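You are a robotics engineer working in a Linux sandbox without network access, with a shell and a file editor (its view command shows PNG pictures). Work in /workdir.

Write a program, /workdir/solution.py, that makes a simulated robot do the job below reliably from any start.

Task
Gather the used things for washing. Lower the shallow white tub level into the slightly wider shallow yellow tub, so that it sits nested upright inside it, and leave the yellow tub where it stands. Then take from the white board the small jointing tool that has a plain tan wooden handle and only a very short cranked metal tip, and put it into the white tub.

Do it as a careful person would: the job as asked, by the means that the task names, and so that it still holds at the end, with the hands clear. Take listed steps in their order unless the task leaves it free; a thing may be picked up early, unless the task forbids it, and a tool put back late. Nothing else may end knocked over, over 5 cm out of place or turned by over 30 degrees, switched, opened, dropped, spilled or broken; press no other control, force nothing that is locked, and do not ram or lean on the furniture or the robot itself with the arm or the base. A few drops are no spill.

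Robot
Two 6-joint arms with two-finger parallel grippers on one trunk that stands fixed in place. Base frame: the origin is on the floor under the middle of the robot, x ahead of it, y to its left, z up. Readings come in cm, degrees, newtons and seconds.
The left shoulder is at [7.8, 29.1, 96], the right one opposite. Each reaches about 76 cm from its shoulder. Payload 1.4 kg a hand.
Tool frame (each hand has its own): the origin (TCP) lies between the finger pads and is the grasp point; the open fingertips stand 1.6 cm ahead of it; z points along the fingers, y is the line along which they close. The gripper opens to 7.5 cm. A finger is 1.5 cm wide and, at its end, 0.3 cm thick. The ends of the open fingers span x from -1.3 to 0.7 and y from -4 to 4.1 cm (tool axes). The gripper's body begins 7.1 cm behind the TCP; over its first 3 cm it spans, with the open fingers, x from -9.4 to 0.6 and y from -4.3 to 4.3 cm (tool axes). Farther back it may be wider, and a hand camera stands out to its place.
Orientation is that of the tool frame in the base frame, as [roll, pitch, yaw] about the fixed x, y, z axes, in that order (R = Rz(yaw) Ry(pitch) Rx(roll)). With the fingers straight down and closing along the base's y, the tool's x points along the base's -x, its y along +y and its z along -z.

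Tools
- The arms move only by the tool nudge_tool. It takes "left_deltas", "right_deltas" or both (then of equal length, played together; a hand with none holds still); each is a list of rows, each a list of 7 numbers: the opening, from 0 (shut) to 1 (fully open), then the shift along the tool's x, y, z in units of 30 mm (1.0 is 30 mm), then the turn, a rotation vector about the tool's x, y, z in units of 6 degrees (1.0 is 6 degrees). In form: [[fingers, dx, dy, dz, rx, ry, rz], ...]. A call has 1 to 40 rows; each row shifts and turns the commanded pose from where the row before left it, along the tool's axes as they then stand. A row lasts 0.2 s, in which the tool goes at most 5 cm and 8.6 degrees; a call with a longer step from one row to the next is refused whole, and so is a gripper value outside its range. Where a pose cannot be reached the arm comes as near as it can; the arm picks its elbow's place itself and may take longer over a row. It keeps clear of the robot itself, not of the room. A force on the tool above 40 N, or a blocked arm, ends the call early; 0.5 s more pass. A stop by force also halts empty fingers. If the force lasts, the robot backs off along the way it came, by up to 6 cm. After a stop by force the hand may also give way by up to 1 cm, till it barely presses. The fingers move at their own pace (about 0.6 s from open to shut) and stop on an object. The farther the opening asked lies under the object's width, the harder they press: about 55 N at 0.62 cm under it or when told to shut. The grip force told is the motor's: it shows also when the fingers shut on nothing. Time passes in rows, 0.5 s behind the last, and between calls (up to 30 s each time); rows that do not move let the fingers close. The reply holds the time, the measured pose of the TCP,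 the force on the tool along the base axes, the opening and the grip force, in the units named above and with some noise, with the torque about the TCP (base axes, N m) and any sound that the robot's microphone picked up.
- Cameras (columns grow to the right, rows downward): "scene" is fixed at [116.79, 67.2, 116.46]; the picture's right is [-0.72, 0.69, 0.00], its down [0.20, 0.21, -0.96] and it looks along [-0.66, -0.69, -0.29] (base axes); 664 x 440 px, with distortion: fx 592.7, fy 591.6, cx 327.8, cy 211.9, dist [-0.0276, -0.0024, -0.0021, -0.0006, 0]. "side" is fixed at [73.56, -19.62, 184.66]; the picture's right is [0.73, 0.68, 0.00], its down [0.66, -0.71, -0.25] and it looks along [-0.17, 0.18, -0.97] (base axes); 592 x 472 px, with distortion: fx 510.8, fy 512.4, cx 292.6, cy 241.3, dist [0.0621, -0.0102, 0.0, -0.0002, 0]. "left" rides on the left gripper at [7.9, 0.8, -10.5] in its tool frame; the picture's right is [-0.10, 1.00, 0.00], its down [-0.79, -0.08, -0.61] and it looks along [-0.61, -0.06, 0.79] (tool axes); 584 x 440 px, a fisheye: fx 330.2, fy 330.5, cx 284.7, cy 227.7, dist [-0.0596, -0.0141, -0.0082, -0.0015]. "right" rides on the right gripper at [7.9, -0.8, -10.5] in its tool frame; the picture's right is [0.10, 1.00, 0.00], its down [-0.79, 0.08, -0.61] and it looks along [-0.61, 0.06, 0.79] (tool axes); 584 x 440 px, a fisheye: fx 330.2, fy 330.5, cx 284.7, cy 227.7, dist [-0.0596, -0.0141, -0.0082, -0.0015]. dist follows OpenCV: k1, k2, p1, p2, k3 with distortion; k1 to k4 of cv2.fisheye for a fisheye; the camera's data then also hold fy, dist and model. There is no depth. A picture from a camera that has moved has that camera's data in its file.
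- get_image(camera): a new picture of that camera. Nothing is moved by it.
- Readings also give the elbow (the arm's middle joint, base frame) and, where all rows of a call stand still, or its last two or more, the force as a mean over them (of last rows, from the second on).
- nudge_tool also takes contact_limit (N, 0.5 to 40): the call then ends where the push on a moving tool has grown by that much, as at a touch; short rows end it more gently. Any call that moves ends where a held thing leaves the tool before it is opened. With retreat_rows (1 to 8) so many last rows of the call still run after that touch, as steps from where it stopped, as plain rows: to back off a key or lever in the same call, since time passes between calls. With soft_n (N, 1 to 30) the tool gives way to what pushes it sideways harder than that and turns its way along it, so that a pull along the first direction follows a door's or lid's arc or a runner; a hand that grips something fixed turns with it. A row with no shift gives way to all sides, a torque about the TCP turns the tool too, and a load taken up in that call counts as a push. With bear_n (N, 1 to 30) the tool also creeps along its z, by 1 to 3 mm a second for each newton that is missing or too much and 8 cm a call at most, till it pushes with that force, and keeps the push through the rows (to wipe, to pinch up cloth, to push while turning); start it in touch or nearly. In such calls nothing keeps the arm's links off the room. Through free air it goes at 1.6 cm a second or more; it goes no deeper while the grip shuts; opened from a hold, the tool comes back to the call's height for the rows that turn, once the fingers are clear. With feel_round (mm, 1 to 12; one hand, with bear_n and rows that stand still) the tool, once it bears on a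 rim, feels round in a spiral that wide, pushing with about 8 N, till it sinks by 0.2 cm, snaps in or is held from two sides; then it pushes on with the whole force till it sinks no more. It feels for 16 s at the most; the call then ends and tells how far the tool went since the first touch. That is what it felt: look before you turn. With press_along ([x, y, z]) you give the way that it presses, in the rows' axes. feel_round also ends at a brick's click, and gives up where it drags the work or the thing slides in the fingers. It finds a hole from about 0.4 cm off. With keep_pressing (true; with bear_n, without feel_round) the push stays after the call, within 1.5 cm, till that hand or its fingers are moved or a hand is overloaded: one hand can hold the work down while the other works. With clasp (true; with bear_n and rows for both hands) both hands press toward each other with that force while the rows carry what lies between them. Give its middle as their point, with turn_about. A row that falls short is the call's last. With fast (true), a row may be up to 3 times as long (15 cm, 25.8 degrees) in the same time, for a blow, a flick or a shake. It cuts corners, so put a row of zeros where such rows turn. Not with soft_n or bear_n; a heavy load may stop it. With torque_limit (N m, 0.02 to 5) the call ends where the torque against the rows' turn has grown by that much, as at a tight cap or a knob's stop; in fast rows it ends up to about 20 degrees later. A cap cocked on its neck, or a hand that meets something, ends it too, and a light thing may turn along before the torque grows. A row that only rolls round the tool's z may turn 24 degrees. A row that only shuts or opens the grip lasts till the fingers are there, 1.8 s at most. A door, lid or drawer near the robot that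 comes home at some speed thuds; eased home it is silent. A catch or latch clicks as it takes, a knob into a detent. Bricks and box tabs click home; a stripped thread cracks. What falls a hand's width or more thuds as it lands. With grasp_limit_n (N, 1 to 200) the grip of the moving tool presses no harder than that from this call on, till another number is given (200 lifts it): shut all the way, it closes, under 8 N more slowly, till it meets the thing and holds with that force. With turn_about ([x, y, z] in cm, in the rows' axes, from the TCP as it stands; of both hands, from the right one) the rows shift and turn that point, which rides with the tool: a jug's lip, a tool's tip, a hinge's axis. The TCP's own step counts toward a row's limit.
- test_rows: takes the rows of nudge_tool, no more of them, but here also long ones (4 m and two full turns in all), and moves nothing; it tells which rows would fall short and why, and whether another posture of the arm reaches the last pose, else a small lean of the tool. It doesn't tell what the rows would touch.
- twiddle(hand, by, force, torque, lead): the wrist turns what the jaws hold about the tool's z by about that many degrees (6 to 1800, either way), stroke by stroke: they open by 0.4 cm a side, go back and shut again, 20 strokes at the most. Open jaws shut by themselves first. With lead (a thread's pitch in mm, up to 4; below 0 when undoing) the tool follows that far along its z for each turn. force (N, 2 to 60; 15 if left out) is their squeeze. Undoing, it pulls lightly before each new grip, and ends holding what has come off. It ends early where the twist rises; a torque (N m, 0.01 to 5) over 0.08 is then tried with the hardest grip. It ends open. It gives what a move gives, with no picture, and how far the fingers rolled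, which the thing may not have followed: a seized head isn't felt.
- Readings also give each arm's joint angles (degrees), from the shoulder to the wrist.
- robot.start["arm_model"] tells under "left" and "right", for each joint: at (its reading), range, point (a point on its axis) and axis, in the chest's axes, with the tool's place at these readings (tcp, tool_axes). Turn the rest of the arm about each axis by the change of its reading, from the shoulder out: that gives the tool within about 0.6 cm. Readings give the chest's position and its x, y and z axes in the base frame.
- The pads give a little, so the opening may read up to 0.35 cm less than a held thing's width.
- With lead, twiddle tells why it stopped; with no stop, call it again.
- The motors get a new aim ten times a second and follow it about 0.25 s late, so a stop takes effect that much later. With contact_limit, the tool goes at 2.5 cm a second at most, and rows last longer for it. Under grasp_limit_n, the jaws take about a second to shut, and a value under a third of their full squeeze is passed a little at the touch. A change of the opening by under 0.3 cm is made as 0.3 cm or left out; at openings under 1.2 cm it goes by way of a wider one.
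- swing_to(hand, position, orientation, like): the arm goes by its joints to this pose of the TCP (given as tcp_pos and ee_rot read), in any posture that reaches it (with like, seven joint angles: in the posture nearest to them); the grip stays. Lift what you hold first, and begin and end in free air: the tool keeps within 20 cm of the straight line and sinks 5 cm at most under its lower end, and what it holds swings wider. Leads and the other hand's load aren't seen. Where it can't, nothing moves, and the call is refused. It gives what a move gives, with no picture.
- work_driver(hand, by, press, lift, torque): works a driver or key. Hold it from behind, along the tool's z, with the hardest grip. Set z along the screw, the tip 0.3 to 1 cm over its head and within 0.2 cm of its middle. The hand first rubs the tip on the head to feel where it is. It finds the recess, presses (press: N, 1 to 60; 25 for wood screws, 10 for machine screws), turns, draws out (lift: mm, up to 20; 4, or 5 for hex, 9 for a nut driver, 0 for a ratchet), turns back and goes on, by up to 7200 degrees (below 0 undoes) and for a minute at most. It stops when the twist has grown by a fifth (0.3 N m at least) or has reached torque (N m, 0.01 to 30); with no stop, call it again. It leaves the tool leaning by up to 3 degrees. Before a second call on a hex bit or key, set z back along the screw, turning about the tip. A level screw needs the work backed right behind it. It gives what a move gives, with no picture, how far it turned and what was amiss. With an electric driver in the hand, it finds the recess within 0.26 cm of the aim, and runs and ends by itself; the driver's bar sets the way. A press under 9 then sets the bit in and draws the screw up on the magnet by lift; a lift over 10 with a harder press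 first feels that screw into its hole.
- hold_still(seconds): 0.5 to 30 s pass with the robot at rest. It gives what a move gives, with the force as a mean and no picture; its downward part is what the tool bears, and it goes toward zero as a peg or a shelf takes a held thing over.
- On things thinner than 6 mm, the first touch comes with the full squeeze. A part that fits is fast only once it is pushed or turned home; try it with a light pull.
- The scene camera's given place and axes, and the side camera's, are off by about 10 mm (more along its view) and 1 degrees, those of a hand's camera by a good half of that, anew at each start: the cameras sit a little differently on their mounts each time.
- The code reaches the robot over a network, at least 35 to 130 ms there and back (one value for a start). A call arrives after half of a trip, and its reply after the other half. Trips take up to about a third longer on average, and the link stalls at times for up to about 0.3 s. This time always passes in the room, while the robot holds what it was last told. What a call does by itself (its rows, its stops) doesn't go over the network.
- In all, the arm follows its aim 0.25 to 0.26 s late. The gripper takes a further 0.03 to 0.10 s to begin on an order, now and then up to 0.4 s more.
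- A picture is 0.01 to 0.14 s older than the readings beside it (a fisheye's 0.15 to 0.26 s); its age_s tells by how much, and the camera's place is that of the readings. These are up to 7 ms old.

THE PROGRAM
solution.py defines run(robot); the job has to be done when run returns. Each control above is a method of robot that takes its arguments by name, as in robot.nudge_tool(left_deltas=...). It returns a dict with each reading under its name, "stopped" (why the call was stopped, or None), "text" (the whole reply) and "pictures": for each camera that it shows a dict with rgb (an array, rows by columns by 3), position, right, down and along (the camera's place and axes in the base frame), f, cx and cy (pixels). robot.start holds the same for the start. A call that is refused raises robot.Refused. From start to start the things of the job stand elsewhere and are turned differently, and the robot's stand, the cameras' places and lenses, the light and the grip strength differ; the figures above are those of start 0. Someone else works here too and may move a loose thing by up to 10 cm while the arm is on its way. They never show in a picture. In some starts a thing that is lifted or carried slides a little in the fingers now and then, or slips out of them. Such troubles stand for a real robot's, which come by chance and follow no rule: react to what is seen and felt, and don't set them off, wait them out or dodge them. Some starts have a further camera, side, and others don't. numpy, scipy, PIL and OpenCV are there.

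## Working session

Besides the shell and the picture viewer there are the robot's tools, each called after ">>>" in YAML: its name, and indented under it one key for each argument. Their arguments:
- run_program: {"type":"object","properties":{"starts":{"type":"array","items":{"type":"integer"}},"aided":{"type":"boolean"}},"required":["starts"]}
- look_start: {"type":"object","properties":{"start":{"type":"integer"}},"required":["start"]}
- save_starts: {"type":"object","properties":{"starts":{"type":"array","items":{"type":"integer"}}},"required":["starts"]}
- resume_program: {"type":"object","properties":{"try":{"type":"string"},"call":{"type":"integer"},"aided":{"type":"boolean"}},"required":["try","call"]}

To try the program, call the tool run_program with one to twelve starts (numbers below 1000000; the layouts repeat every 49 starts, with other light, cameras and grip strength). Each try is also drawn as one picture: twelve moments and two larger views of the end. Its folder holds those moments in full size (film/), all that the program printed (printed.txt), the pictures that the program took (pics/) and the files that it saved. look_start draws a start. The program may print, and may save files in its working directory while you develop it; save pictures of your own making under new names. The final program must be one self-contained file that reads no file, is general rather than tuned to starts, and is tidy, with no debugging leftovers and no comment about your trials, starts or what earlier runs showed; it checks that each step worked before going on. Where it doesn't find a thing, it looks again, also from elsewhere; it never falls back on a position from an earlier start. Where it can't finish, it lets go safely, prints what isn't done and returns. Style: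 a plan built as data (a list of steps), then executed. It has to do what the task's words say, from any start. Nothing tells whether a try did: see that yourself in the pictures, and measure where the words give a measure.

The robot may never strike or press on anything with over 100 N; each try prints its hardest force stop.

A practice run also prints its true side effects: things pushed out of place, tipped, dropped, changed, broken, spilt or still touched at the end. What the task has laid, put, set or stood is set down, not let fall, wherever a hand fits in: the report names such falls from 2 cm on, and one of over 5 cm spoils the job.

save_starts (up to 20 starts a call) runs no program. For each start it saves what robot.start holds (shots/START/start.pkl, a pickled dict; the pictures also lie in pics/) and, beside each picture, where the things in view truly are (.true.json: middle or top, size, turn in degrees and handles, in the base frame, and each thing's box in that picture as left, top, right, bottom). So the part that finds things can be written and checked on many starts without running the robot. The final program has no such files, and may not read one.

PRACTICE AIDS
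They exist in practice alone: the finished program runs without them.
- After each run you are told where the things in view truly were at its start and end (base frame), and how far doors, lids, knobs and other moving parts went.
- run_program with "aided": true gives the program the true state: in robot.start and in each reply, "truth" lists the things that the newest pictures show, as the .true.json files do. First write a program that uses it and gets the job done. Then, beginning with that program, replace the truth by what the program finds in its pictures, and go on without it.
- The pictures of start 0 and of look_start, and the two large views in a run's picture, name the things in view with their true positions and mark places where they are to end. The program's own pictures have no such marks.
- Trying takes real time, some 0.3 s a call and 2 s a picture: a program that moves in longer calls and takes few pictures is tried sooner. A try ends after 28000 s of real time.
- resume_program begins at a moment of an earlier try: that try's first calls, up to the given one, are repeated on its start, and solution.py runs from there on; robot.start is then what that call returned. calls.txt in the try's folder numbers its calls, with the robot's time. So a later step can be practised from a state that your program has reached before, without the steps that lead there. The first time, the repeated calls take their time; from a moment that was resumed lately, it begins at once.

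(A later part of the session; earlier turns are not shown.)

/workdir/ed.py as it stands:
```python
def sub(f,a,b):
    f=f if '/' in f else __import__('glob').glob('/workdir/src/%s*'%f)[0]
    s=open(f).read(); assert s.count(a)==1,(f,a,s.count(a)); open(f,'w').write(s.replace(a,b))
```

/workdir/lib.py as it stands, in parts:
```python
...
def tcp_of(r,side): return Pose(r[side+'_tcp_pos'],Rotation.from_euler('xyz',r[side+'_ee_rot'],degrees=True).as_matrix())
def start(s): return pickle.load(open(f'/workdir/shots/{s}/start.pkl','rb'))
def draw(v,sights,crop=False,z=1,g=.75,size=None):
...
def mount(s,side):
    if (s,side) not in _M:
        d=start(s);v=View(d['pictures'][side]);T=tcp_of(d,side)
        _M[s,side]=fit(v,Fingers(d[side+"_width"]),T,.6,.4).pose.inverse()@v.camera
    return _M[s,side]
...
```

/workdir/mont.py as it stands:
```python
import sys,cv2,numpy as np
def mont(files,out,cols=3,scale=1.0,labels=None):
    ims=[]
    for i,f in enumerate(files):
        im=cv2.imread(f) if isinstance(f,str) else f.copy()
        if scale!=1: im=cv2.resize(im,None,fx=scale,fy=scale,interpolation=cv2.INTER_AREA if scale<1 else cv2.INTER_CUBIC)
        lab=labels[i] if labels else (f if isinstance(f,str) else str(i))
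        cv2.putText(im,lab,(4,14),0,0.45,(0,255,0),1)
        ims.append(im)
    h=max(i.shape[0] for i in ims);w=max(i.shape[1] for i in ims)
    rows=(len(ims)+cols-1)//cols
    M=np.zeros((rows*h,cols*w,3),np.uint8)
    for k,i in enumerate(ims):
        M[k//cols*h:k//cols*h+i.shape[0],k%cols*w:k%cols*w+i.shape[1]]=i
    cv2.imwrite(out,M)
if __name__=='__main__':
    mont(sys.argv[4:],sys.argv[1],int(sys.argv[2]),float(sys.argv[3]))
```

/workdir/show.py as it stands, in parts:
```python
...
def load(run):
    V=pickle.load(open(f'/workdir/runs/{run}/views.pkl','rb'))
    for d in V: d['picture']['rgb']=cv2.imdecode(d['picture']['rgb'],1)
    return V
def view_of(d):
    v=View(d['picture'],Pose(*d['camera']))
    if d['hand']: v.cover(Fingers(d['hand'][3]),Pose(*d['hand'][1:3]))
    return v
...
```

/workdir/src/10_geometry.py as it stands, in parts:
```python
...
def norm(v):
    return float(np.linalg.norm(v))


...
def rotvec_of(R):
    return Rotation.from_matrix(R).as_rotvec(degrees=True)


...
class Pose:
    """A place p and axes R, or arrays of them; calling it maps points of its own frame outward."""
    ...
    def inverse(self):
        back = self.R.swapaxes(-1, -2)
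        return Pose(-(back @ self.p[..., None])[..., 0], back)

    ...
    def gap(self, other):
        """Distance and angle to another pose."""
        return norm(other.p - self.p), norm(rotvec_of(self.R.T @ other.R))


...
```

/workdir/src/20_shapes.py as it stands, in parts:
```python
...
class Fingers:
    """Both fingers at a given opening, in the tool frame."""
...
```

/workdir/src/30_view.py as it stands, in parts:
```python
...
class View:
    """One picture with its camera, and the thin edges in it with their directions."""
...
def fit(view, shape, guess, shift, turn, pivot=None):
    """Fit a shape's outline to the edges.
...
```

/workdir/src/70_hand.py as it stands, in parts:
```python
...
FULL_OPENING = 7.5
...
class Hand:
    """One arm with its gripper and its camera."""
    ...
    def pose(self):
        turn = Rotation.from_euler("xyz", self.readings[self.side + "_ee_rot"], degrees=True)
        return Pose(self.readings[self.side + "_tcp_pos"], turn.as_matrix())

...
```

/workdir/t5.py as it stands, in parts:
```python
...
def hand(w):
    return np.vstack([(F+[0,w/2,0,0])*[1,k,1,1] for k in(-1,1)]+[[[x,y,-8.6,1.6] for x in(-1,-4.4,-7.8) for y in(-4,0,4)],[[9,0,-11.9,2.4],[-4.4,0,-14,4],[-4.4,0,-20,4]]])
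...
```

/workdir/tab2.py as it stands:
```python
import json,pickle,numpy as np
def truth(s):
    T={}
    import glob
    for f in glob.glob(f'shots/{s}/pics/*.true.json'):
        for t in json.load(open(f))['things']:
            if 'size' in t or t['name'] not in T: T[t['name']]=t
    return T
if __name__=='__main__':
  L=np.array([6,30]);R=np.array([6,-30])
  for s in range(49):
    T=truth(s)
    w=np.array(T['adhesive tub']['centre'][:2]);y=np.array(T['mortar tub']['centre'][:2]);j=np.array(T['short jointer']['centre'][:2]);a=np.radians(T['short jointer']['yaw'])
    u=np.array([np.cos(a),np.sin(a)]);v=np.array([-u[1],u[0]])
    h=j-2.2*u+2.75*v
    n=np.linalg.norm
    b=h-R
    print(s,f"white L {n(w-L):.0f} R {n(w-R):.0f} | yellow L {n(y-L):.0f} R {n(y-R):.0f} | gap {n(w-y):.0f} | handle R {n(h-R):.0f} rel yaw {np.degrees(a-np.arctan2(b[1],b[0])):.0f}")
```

View /workdir/my/m.png

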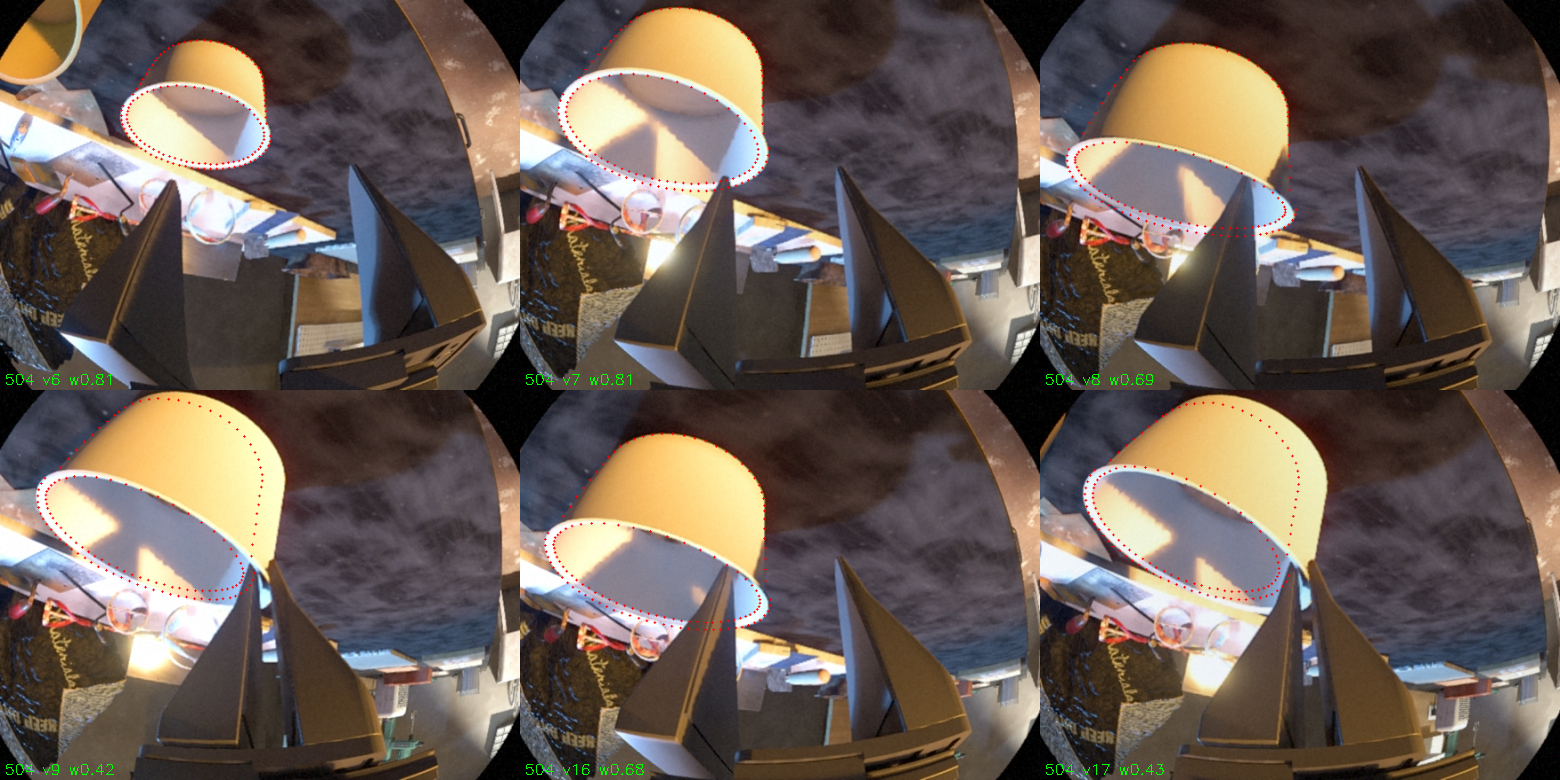

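```bash
cd /workdir && cat src/30_view.py; cat > t16.py <<'EOF'
from show import *
np.set_printoptions(precision=2,suppress=True)
V=load('037_start504')
I=[]
for i in (1,5,8):
    d=V[i];P=d['picture']
    v=view_of(d)
    if i==1: T=Pose([0,0,0]); 
    print(i,d['hand'] is None)
EOF
cat show.py
```

```text
# ---------------------------------------------------------------- pictures

class View:
    """One picture with its camera, and the thin edges in it with their directions."""

    def __init__(self, picture, camera=None):
        self.rgb = picture["rgb"]
        self.camera = camera or self.camera_of(picture)
        self.focal = np.array([picture["f"], picture.get("fy", picture["f"])], float)
        self.centre = np.array([picture["cx"], picture["cy"]], float)
        self.lens = np.array(picture.get("dist", np.zeros(5)), float)
        self.fisheye = picture.get("model") == "fisheye"
        self.shade = cv2.GaussianBlur((self.rgb / 255.0).astype(np.float32) ** 0.6, (0, 0), 0.8)
        self.marks = {"edge": self._edges(), "line": self._lines()}
        self.clear = np.zeros(self.rgb.shape[:2], np.uint8)
        self.clear[3:-3, 3:-3] = 1
        if self.fisheye:
            rows, cols = np.indices(self.clear.shape)
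            self.clear[np.hypot(cols - self.centre[0], rows - self.centre[1]) > 0.93 * self.focal[0]] = 0
        self._blurred = {}

    @staticmethod
    def camera_of(picture):
        u, _, vt = np.linalg.svd(np.array([picture[k] for k in ("right", "down", "along")], float).T)
        return Pose(picture["position"], u @ vt)

    @staticmethod
    def _beside(image, a, b, distance):
        """The image's values on both sides of each pixel, across the direction that (a, b) encodes."""
        normal = np.arctan2(b, a) / 2
        rows, cols = np.indices(image.shape, np.float32)
        return [cv2.remap(image, cols + d * np.cos(normal), rows + d * np.sin(normal), cv2.INTER_LINEAR,
                          borderMode=cv2.BORDER_REPLICATE) for d in (distance, -distance)]

    def _edges(self):
        """Per pixel: an edge's strength (0 to 1) times the cosine and sine of twice its normal's angle."""
        gx, gy = cv2.Sobel(self.shade, -1, 1, 0) / 8, cv2.Sobel(self.shade, -1, 0, 1) / 8
        a, b = (gx * gx - gy * gy).mean(2), (2 * gx * gy).mean(2)
        power = np.hypot(a, b)
        crest = np.maximum(*self._beside(power, a, b, 1.0)) <= power
        return np.dstack([a, b]) * (crest / (power + 0.011 ** 2))[..., None]

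    def _lines(self):
        """The same for thin lines: dark ones on a bright ground and bright ones on a dark ground."""
        grey = self.shade.mean(2)
        ground, smooth = np.sign(cv2.blur(grey, (21, 21)) - 0.4), cv2.GaussianBlur(grey, (0, 0), 1.6)
        xx, xy, yy = (ground * cv2.Sobel(smooth, -1, 2 - n, n) for n in range(3))
        a, b = xx - yy, 2 * xy
        bend = xx + yy + np.hypot(a, b)
        crest = np.maximum(*self._beside(bend, a, b, 1.0)) <= bend
        depth = excess(np.minimum(*(ground * (side - grey) for side in self._beside(grey, a, b, 5.0))))
        return unit(np.dstack([a, b])).astype(np.float32) * (crest * depth ** 2 / (depth ** 2 + 0.06 ** 2))[..., None]

    def project(self, points):
        x, y, z = np.moveaxis((points - self.camera.p) @ self.camera.R, -1, 0)
        k = self.lens
        if self.fisheye:
            r = np.hypot(x, y) + 1e-9
            t = np.minimum(np.arctan2(r, z), 1.25)
            t2 = t * t
            gain = t * (1 + t2 * (k[0] + t2 * (k[1] + t2 * (k[2] + t2 * k[3])))) / r
            return np.stack([x * gain, y * gain], -1) * self.focal + self.centre
        z = np.maximum(z, 1e-3)
        x, y = np.clip(x / z, -1.2, 1.2), np.clip(y / z, -1.2, 1.2)
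        r2 = x * x + y * y
        gain = 1 + r2 * (k[0] + r2 * (k[1] + r2 * k[4]))
        return np.stack([x * gain + 2 * k[2] * x * y + k[3] * (r2 + 2 * x * x),
                         y * gain + k[2] * (r2 + 2 * y * y) + 2 * k[3] * x * y], -1) * self.focal + self.centre

    def pixels_per_cm(self, points):
        return self.focal[0] / np.linalg.norm(points - self.camera.p, axis=-1)

    @staticmethod
    def sample(image, pixels):
        flat = pixels.reshape(-1, 2).astype(np.float32)
        grid = np.resize(flat, (len(flat) // 1024 + 1, 1024, 2))
        values = cv2.remap(image, grid, None, cv2.INTER_LINEAR).reshape(grid.size // 2, -1)[:len(flat)]
        return values.reshape(pixels.shape[:-1] + image.shape[2:])

    def within(self, points):
        pixels = self.project(points)
        return ((pixels > 0) & (pixels < self.rgb.shape[1::-1])).all(-1)

    def shows(self, points):
        return self.sample(self.clear, self.project(points)) > 0

    def cover(self, shape, pose):
        """Leave out of account what a shape hides."""
        for points in shape.hulls():
            hull = cv2.convexHull(self.project(pose(points)).round().astype(np.int32))
            cv2.fillConvexPoly(self.clear, hull, 0)
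            cv2.polylines(self.clear, [hull], True, 0, 6)
        self._blurred = {}

    def trace(self, points, directions):
        """Pixels of outline points, and the outline's unit normals there."""
        pixels = self.project(points)
        return pixels, unit(self.project(points + 0.05 * directions) - pixels)[..., ::-1] * [1, -1]

    def support(self, points, directions, blur, mark="edge"):
        """For each point, how well an edge or line of its direction lies within the blur (up to 1)."""
        blur = max(1.2, round(2 * blur) / 2)
        if (mark, blur) not in self._blurred:
            marks = self.marks[mark] * self.clear[..., None]
            self._blurred[mark, blur] = cv2.GaussianBlur(marks, (0, 0), blur) * 2.5 * blur
        pixels, n = self.trace(points, directions)
        found = self.sample(self._blurred[mark, blur], pixels)
        return np.minimum(found[..., 0] * (n[..., 0] ** 2 - n[..., 1] ** 2)
                          + found[..., 1] * 2 * n[..., 0] * n[..., 1], 1.0)

    def nearest_edges(self, pixels, normals):
        """The strongest step in colour close along each normal, and whether there is one."""
        offsets = np.arange(-2.5, 2.6, 0.25)
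        ahead, behind = (self.sample(self.shade, pixels[:, None] + (offsets + d)[:, None] * normals[:, None])
                         for d in (0.6, -0.6))
        step = np.linalg.norm(ahead - behind, axis=-1)
        best = step.argmax(1)
        found = (best > 0) & (best < len(offsets) - 1) & (step.max(1) > 0.02)
        return pixels + offsets[best, None] * normals, found & (self.sample(self.clear, pixels) > 0)


@dataclass
class Sighting:
    """Where a shape lies, how well its outline fits, what share of that is in view, and the verdict on it."""
    shape: object
    pose: Pose
    score: float = 0.0
    seen: float = 0.0
    merit: float = 0.0

    @property
    def middle(self):
        return self.pose(self.shape.middle)


def fit(view, shape, guess, shift, turn, pivot=None):
    """Fit a shape's outline to the edges.

    shift and turn say how far off the guess may be along the axes of the pivot, by default the shape's middle.
    """
    spread = np.r_[np.broadcast_to(shift, 3), np.broadcast_to(turn, 3)] + 1e-3
    pivot = pivot or guess @ Pose(shape.middle)
    from_pivot = pivot.inverse() @ guess
    rng = np.random.default_rng(0)

    def pose_at(x):
        return pivot @ Pose(x[..., :3], spin(x[..., 3:])) @ from_pivot

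    def outline_at(x):
        return shape.outline(pose_at(x).inverse()(view.camera.p))

    x, cover = np.zeros(6), np.diag(spread ** 2)
    widest = np.clip(0.3 * spread[:3].max() * view.pixels_per_cm(pivot.p), 1.5, 7.0)
    for blur, count in zip(np.geomspace(widest, 1.2, 8), (1500, 600, 400, 300, 250, 250, 200, 200)):
        points, directions = outline_at(x)
        tries = np.vstack([x, rng.multivariate_normal(x, cover, count)])
        poses = pose_at(tries)
        merit = view.support(poses(points), poses.turn(directions), blur).sum(1) / max(len(points), 1)
        merit -= 0.003 * ((tries / spread) ** 2).sum(1)
        best = tries[np.argsort(-merit)[:25]]
        x, cover = best.mean(0), 1.5 * np.cov(best.T) + np.diag((0.02 * spread) ** 2)
    for _ in range(3):
        points, directions = outline_at(x)
        pixels, normals = view.trace(pose_at(x)(points), pose_at(x).turn(directions))
        edges, found = view.nearest_edges(pixels, normals)

        def misses(x):
            return np.r_[((view.project(pose_at(x)(points)) - edges) * normals).sum(1)[found], 4.0 * x / spread]

        x = least_squares(misses, x, loss="soft_l1", f_scale=0.4, x_scale=spread, max_nfev=12).x
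    pose = pose_at(x)
    shown = view.shows(pose(points))
    score = view.support(pose(points), pose.turn(directions), 1.2)[shown].sum() / max(shown.sum(), 10)
    return Sighting(shape, pose, float(score), shown.sum() / max(len(shown), 1))


from lib import *
SH={'white tub':WHITE,'yellow tub':YELLOW,'jointer':JOINTER,'nested tubs':NEST,'pair of tubs':NEST,'over':Jointer(160),'handle':HANDLE,**{'jointer%d'%j.roll:j for j in ROLLED_JOINTERS}}
def load(run):
    V=pickle.load(open(f'/workdir/runs/{run}/views.pkl','rb'))
    for d in V: d['picture']['rgb']=cv2.imdecode(d['picture']['rgb'],1)
    return V
def view_of(d):
    v=View(d['picture'],Pose(*d['camera']))
    if d['hand']: v.cover(Fingers(d['hand'][3]),Pose(*d['hand'][1:3]))
    return v
if __name__=='__main__':
    V=load(sys.argv[1]);ids=[int(a) for a in sys.argv[2:]] or range(2,len(V));I=[]
    cols=2 if len(ids)<=4 else 3 if len(ids)<=9 else 4 if len(ids)<=16 else 5 if len(ids)<=30 else 6
    for i in ids:
        d=V[i];o=draw(view_of(d),[Sighting(SH[f[0]],Pose(f[1],f[2])) for f in d['fits']]);w=min(700,1800//cols);o=cv2.resize(o,(w,w*3//4),interpolation=cv2.INTER_AREA)
        cv2.putText(o,'v%d '%i+' '.join('%s%.2f%s'%(f[0][0],f[4],'' if f[3] else '!') for f in d['fits']),(4,14),0,.5,(0,255,0));I.append(o)
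    I+=[0*I[0]]*(-len(I)%cols);cv2.imwrite('/workdir/my/m.png',np.vstack([np.hstack(I[k:k+cols]) for k in range(0,len(I),cols)]))
```

>>> save_starts:
  starts: [504,500,501,502,503,505,506,507,508,509,510,536,611,660,709,905,366,268,547,620]

```text
shots/504: start.pkl, pics/000_scene.true.json, pics/000_right.true.json, pics/000_left.true.json, pics/000_side.true.json
shots/500: start.pkl, pics/000_scene.true.json, pics/000_right.true.json, pics/000_left.true.json, pics/000_side.true.json
shots/501: start.pkl, pics/000_scene.true.json, pics/000_right.true.json, pics/000_left.true.json, pics/000_side.true.json
shots/502: start.pkl, pics/000_scene.true.json, pics/000_right.true.json, pics/000_left.true.json, pics/000_side.true.json
shots/503: start.pkl, pics/000_scene.true.json, pics/000_right.true.json, pics/000_left.true.json, pics/000_side.true.json
shots/505: start.pkl, pics/000_scene.true.json, pics/000_right.true.json, pics/000_left.true.json, pics/000_side.true.json
shots/506: start.pkl, pics/000_scene.true.json, pics/000_right.true.json, pics/000_left.true.json, pics/000_side.true.json
shots/507: start.pkl, pics/000_scene.true.json, pics/000_right.true.json, pics/000_left.true.json, pics/000_side.true.json
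shots/508: start.pkl, pics/000_scene.true.json, pics/000_right.true.json, pics/000_left.true.json, pics/000_side.true.json
shots/509: start.pkl, pics/000_scene.true.json, pics/000_right.true.json, pics/000_left.true.json, pics/000_side.true.json
shots/510: start.pkl, pics/000_scene.true.json, pics/000_right.true.json, pics/000_left.true.json, pics/000_side.true.json
shots/536: start.pkl, pics/000_scene.true.json, pics/000_right.true.json, pics/000_left.true.json, pics/000_side.true.json
shots/611: start.pkl, pics/000_scene.true.json, pics/000_right.true.json, pics/000_left.true.json, pics/000_side.true.json
shots/660: start.pkl, pics/000_scene.true.json, pics/000_right.true.json, pics/000_left.true.json, pics/000_side.true.json
shots/709: start.pkl, pics/000_scene.true.json, pics/000_right.true.json, pics/000_left.true.json, pics/000_side.true.json
shots/905: start.pkl, pics/000_scene.true.json, pics/000_right.true.json, pics/000_left.true.json, pics/000_side.true.json
shots/366: start.pkl, pics/000_scene.true.json, pics/000_right.true.json, pics/000_left.true.json, pics/000_side.true.json
shots/268: start.pkl, pics/000_scene.true.json, pics/000_right.true.json, pics/000_left.true.json, pics/000_side.true.json
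shots/547: start.pkl, pics/000_scene.true.json, pics/000_right.true.json, pics/000_left.true.json, pics/000_side.true.json
shots/620: start.pkl, pics/000_scene.true.json, pics/000_right.true.json, pics/000_left.true.json, pics/000_side.true.json
```

```bash
cd /workdir && cat > t16.py <<'EOF'
from lib import *
from multiprocessing import Pool
import os
def one(a):
    s,side=a;d=start(s);v=View(d['pictures'][side]);T=tcp_of(d,side)
    f=fit(v,Fingers(d[side+'_width']),T,.6,.4);e=T.inverse()@f.pose
    return s,side,f.score,e.p,rotvec_of(e.R)
if __name__=='__main__':
    np.set_printoptions(precision=2,suppress=True)
    S=sorted(int(x) for x in os.listdir('shots'))
    with Pool(2) as p: R=p.map(one,[(s,side) for s in S for side in('left','right')])
    print(len(R),np.percentile([r[2] for r in R],[0,2,10,50,90]),np.std([r[3] for r in R],0),np.mean([r[3] for r in R],0))
    R.sort(key=lambda r:r[2])
    for r in R[:12]: print(r[0],r[1],'%.2f'%r[2],r[3],r[4])
    I=[]
    for s,side,*_ in R[:6]:
        d=start(s);v=View(d['pictures'][side]);T=tcp_of(d,side);f=fit(v,Fingers(d[side+'_width']),T,.6,.4)
        I.append(draw(v,[f],g=.5)[150:])
    cv2.imwrite('my/m.png',np.vstack([np.hstack(I[:3]),np.hstack(I[3:])]))
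EOF
OMP_NUM_THREADS=1 python t16.py
```

```text
160 [0.33 0.55 0.58 0.65 0.72] [0.46 0.39 0.55] [ 0.05 -0.05 -0.05]
504 left 0.33 [-0.5  -0.36  0.82] [ 0.14  0.19 -0.26]
27 right 0.52 [ 0.6   0.1  -0.59] [-0.   -0.02  0.07]
660 right 0.54 [ 0.16  0.02 -0.53] [0.31 0.03 0.  ]
12 right 0.55 [0.19 0.31 0.4 ] [-0.01  0.01  0.03]
508 right 0.56 [0.03 0.1  0.27] [0.09 0.   0.01]
13 right 0.56 [-1.25 -0.3   0.43] [0.61 0.01 0.03]
13 left 0.56 [ 0.21  0.02 -0.21] [ 0.23 -0.3   0.  ]
509 left 0.56 [-0.38  0.41  0.62] [-0.71 -0.02 -0.  ]
33 right 0.56 [ 0.09 -0.04  0.28] [ 0.07  0.06 -0.  ]
56 right 0.56 [-0.91  0.19  1.68] [0.04 0.02 0.02]
11 right 0.57 [ 0.04 -0.38 -0.3 ] [0.53 0.   0.  ]
366 right 0.57 [-0.27  0.15 -0.14] [ 0.43  0.01 -0.01]
```

View /workdir/my/m.png

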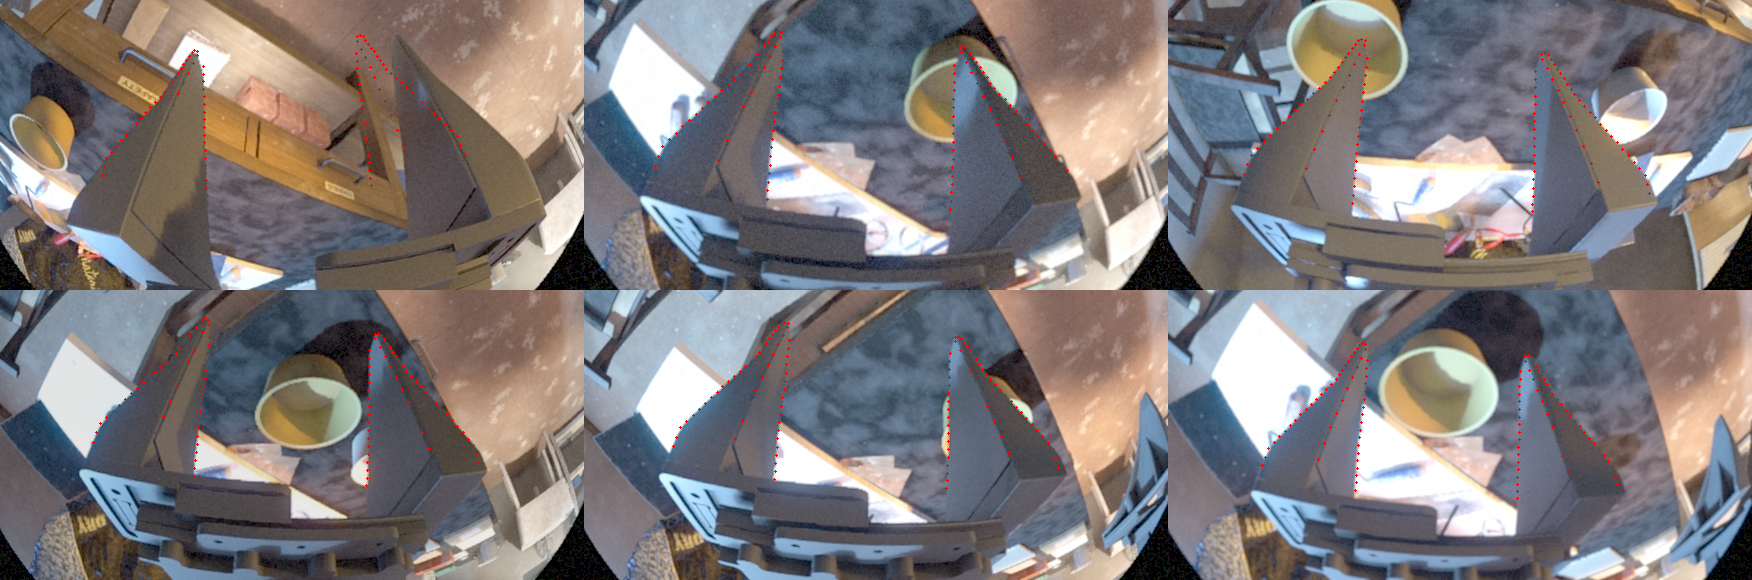

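```bash
cd /workdir && python - <<'EOF'
from ed import sub
sub('00','from itertools import chain','from itertools import chain, product')
sub('70','''        view = View(readings["pictures"][side])
        self.mount = fit(view, Fingers(self.width), self.pose, 0.6, 0.4).pose.inverse() @ view.camera
''','''        self.mount, self.mount_score = None, -1.0       # the camera's pose in the tool frame, and how sure that is
        self.measure_mount(readings["pictures"][side])
''')
sub('70','''    def look(self):
        view = View(self.robot.get_image(camera=self.side)["pictures"][self.side], self.pose @ self.mount)
''','''    def measure_mount(self, picture):
        """Tell from the fingers' outline in a picture how the camera sits on the hand."""
        view, fingers = View(picture), Fingers(self.width)
        guesses = (self.pose @ Pose(shift) for shift in [(0, 0, 0), *product((-0.9, 0.9), repeat=3)])
        found = max((fit(view, fingers, guess, 0.6, 0.4) for guess in guesses), key=lambda found: found.score)
        if found.score > self.mount_score:
            self.mount, self.mount_score = found.pose.inverse() @ view.camera, found.score

    def look(self):
        picture = self.robot.get_image(camera=self.side)["pictures"][self.side]
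        if self.mount_score < 0.48 and self.width > FULL_OPENING - 0.3:
            self.measure_mount(picture)
        view = View(picture, self.pose @ self.mount)
''')
EOF
cat > t17.py <<'EOF'
from lib import *
from multiprocessing import Pool
import os
def one(a):
    s,side=a;d=start(s);v=View(d['pictures'][side]);T=tcp_of(d,side)
    f=fit(v,Fingers(d[side+'_width']),T,.6,.4);e=T.inverse()@f.pose
    t=time.process_time();h=Hand(None,d,side);t=time.process_time()-t
    e2=T.inverse()@v.camera@h.mount.inverse()
    return s,side,f.score,h.mount_score,e2.p,rotvec_of(e2.R),norm(e.p-e2.p),e.gap(e2)[1],t
if __name__=='__main__':
    np.set_printoptions(precision=2,suppress=True)
    S=sorted(int(x) for x in os.listdir('shots'))
    with Pool(2) as p: R=p.map(one,[(s,side) for s in S for side in('left','right')])
    for k in (2,3,6,7,8): print(k,np.percentile([r[k] for r in R],[0,2,10,50,90,98,100]))
    print(np.std([r[5] for r in R],0))
    R.sort(key=lambda r:-r[6])
    for r in R[:6]: print(r[0],r[1],'%.2f %.2f'%r[2:4],r[4],r[5],'%.2f'%r[6])
EOF
OMP_NUM_THREADS=1 python t17.py
```

```text
2 [0.33 0.55 0.58 0.65 0.72 0.75 0.79]
3 [0.52 0.56 0.59 0.65 0.72 0.76 0.79]
6 [0.   0.   0.   0.01 0.02 0.04 3.15]
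7 [0.   0.   0.   0.03 0.1  0.24 1.28]
8 [1.31 1.36 1.38 1.44 1.63 1.73 1.94]
[0.27 0.16 0.19]
504 left 0.33 0.72 [ 1.03  0.58 -1.77] [ 0.12 -0.3  -0.02] 3.15
23 left 0.74 0.76 [-0.    0.38 -0.39] [-0.15  0.02  1.1 ] 0.05
53 right 0.58 0.59 [0.01 0.37 0.98] [0.81 0.06 0.01] 0.05
16 right 0.65 0.66 [ 0.19 -0.06 -0.06] [-0.07  0.03  0.52] 0.04
20 left 0.61 0.62 [ 0.07  0.44 -0.33] [ 0.94 -0.21 -0.  ] 0.03
3 right 0.59 0.60 [ 0.45  0.62 -0.64] [-0.2  -0.02  0.16] 0.03
```

```bash
cd /workdir && ./build.sh && wc -l solution.py src/*.py && cat build.sh
```

```text
1547 solution.py
  1547 solution.py
     8 src/00_head.py
   110 src/10_geometry.py
   178 src/20_shapes.py
   176 src/30_view.py
   251 src/40_finding.py
    73 src/50_linkage.py
   166 src/60_planning.py
   127 src/70_hand.py
   394 src/80_job.py
    64 src/90_debug.py
  3094 total
#!/bin/sh
if [ "$1" = final ]; then cat src/[0-8]*.py > solution.py; else cat src/*.py > solution.py; fi
python -m py_compile solution.py && wc -l solution.py
```

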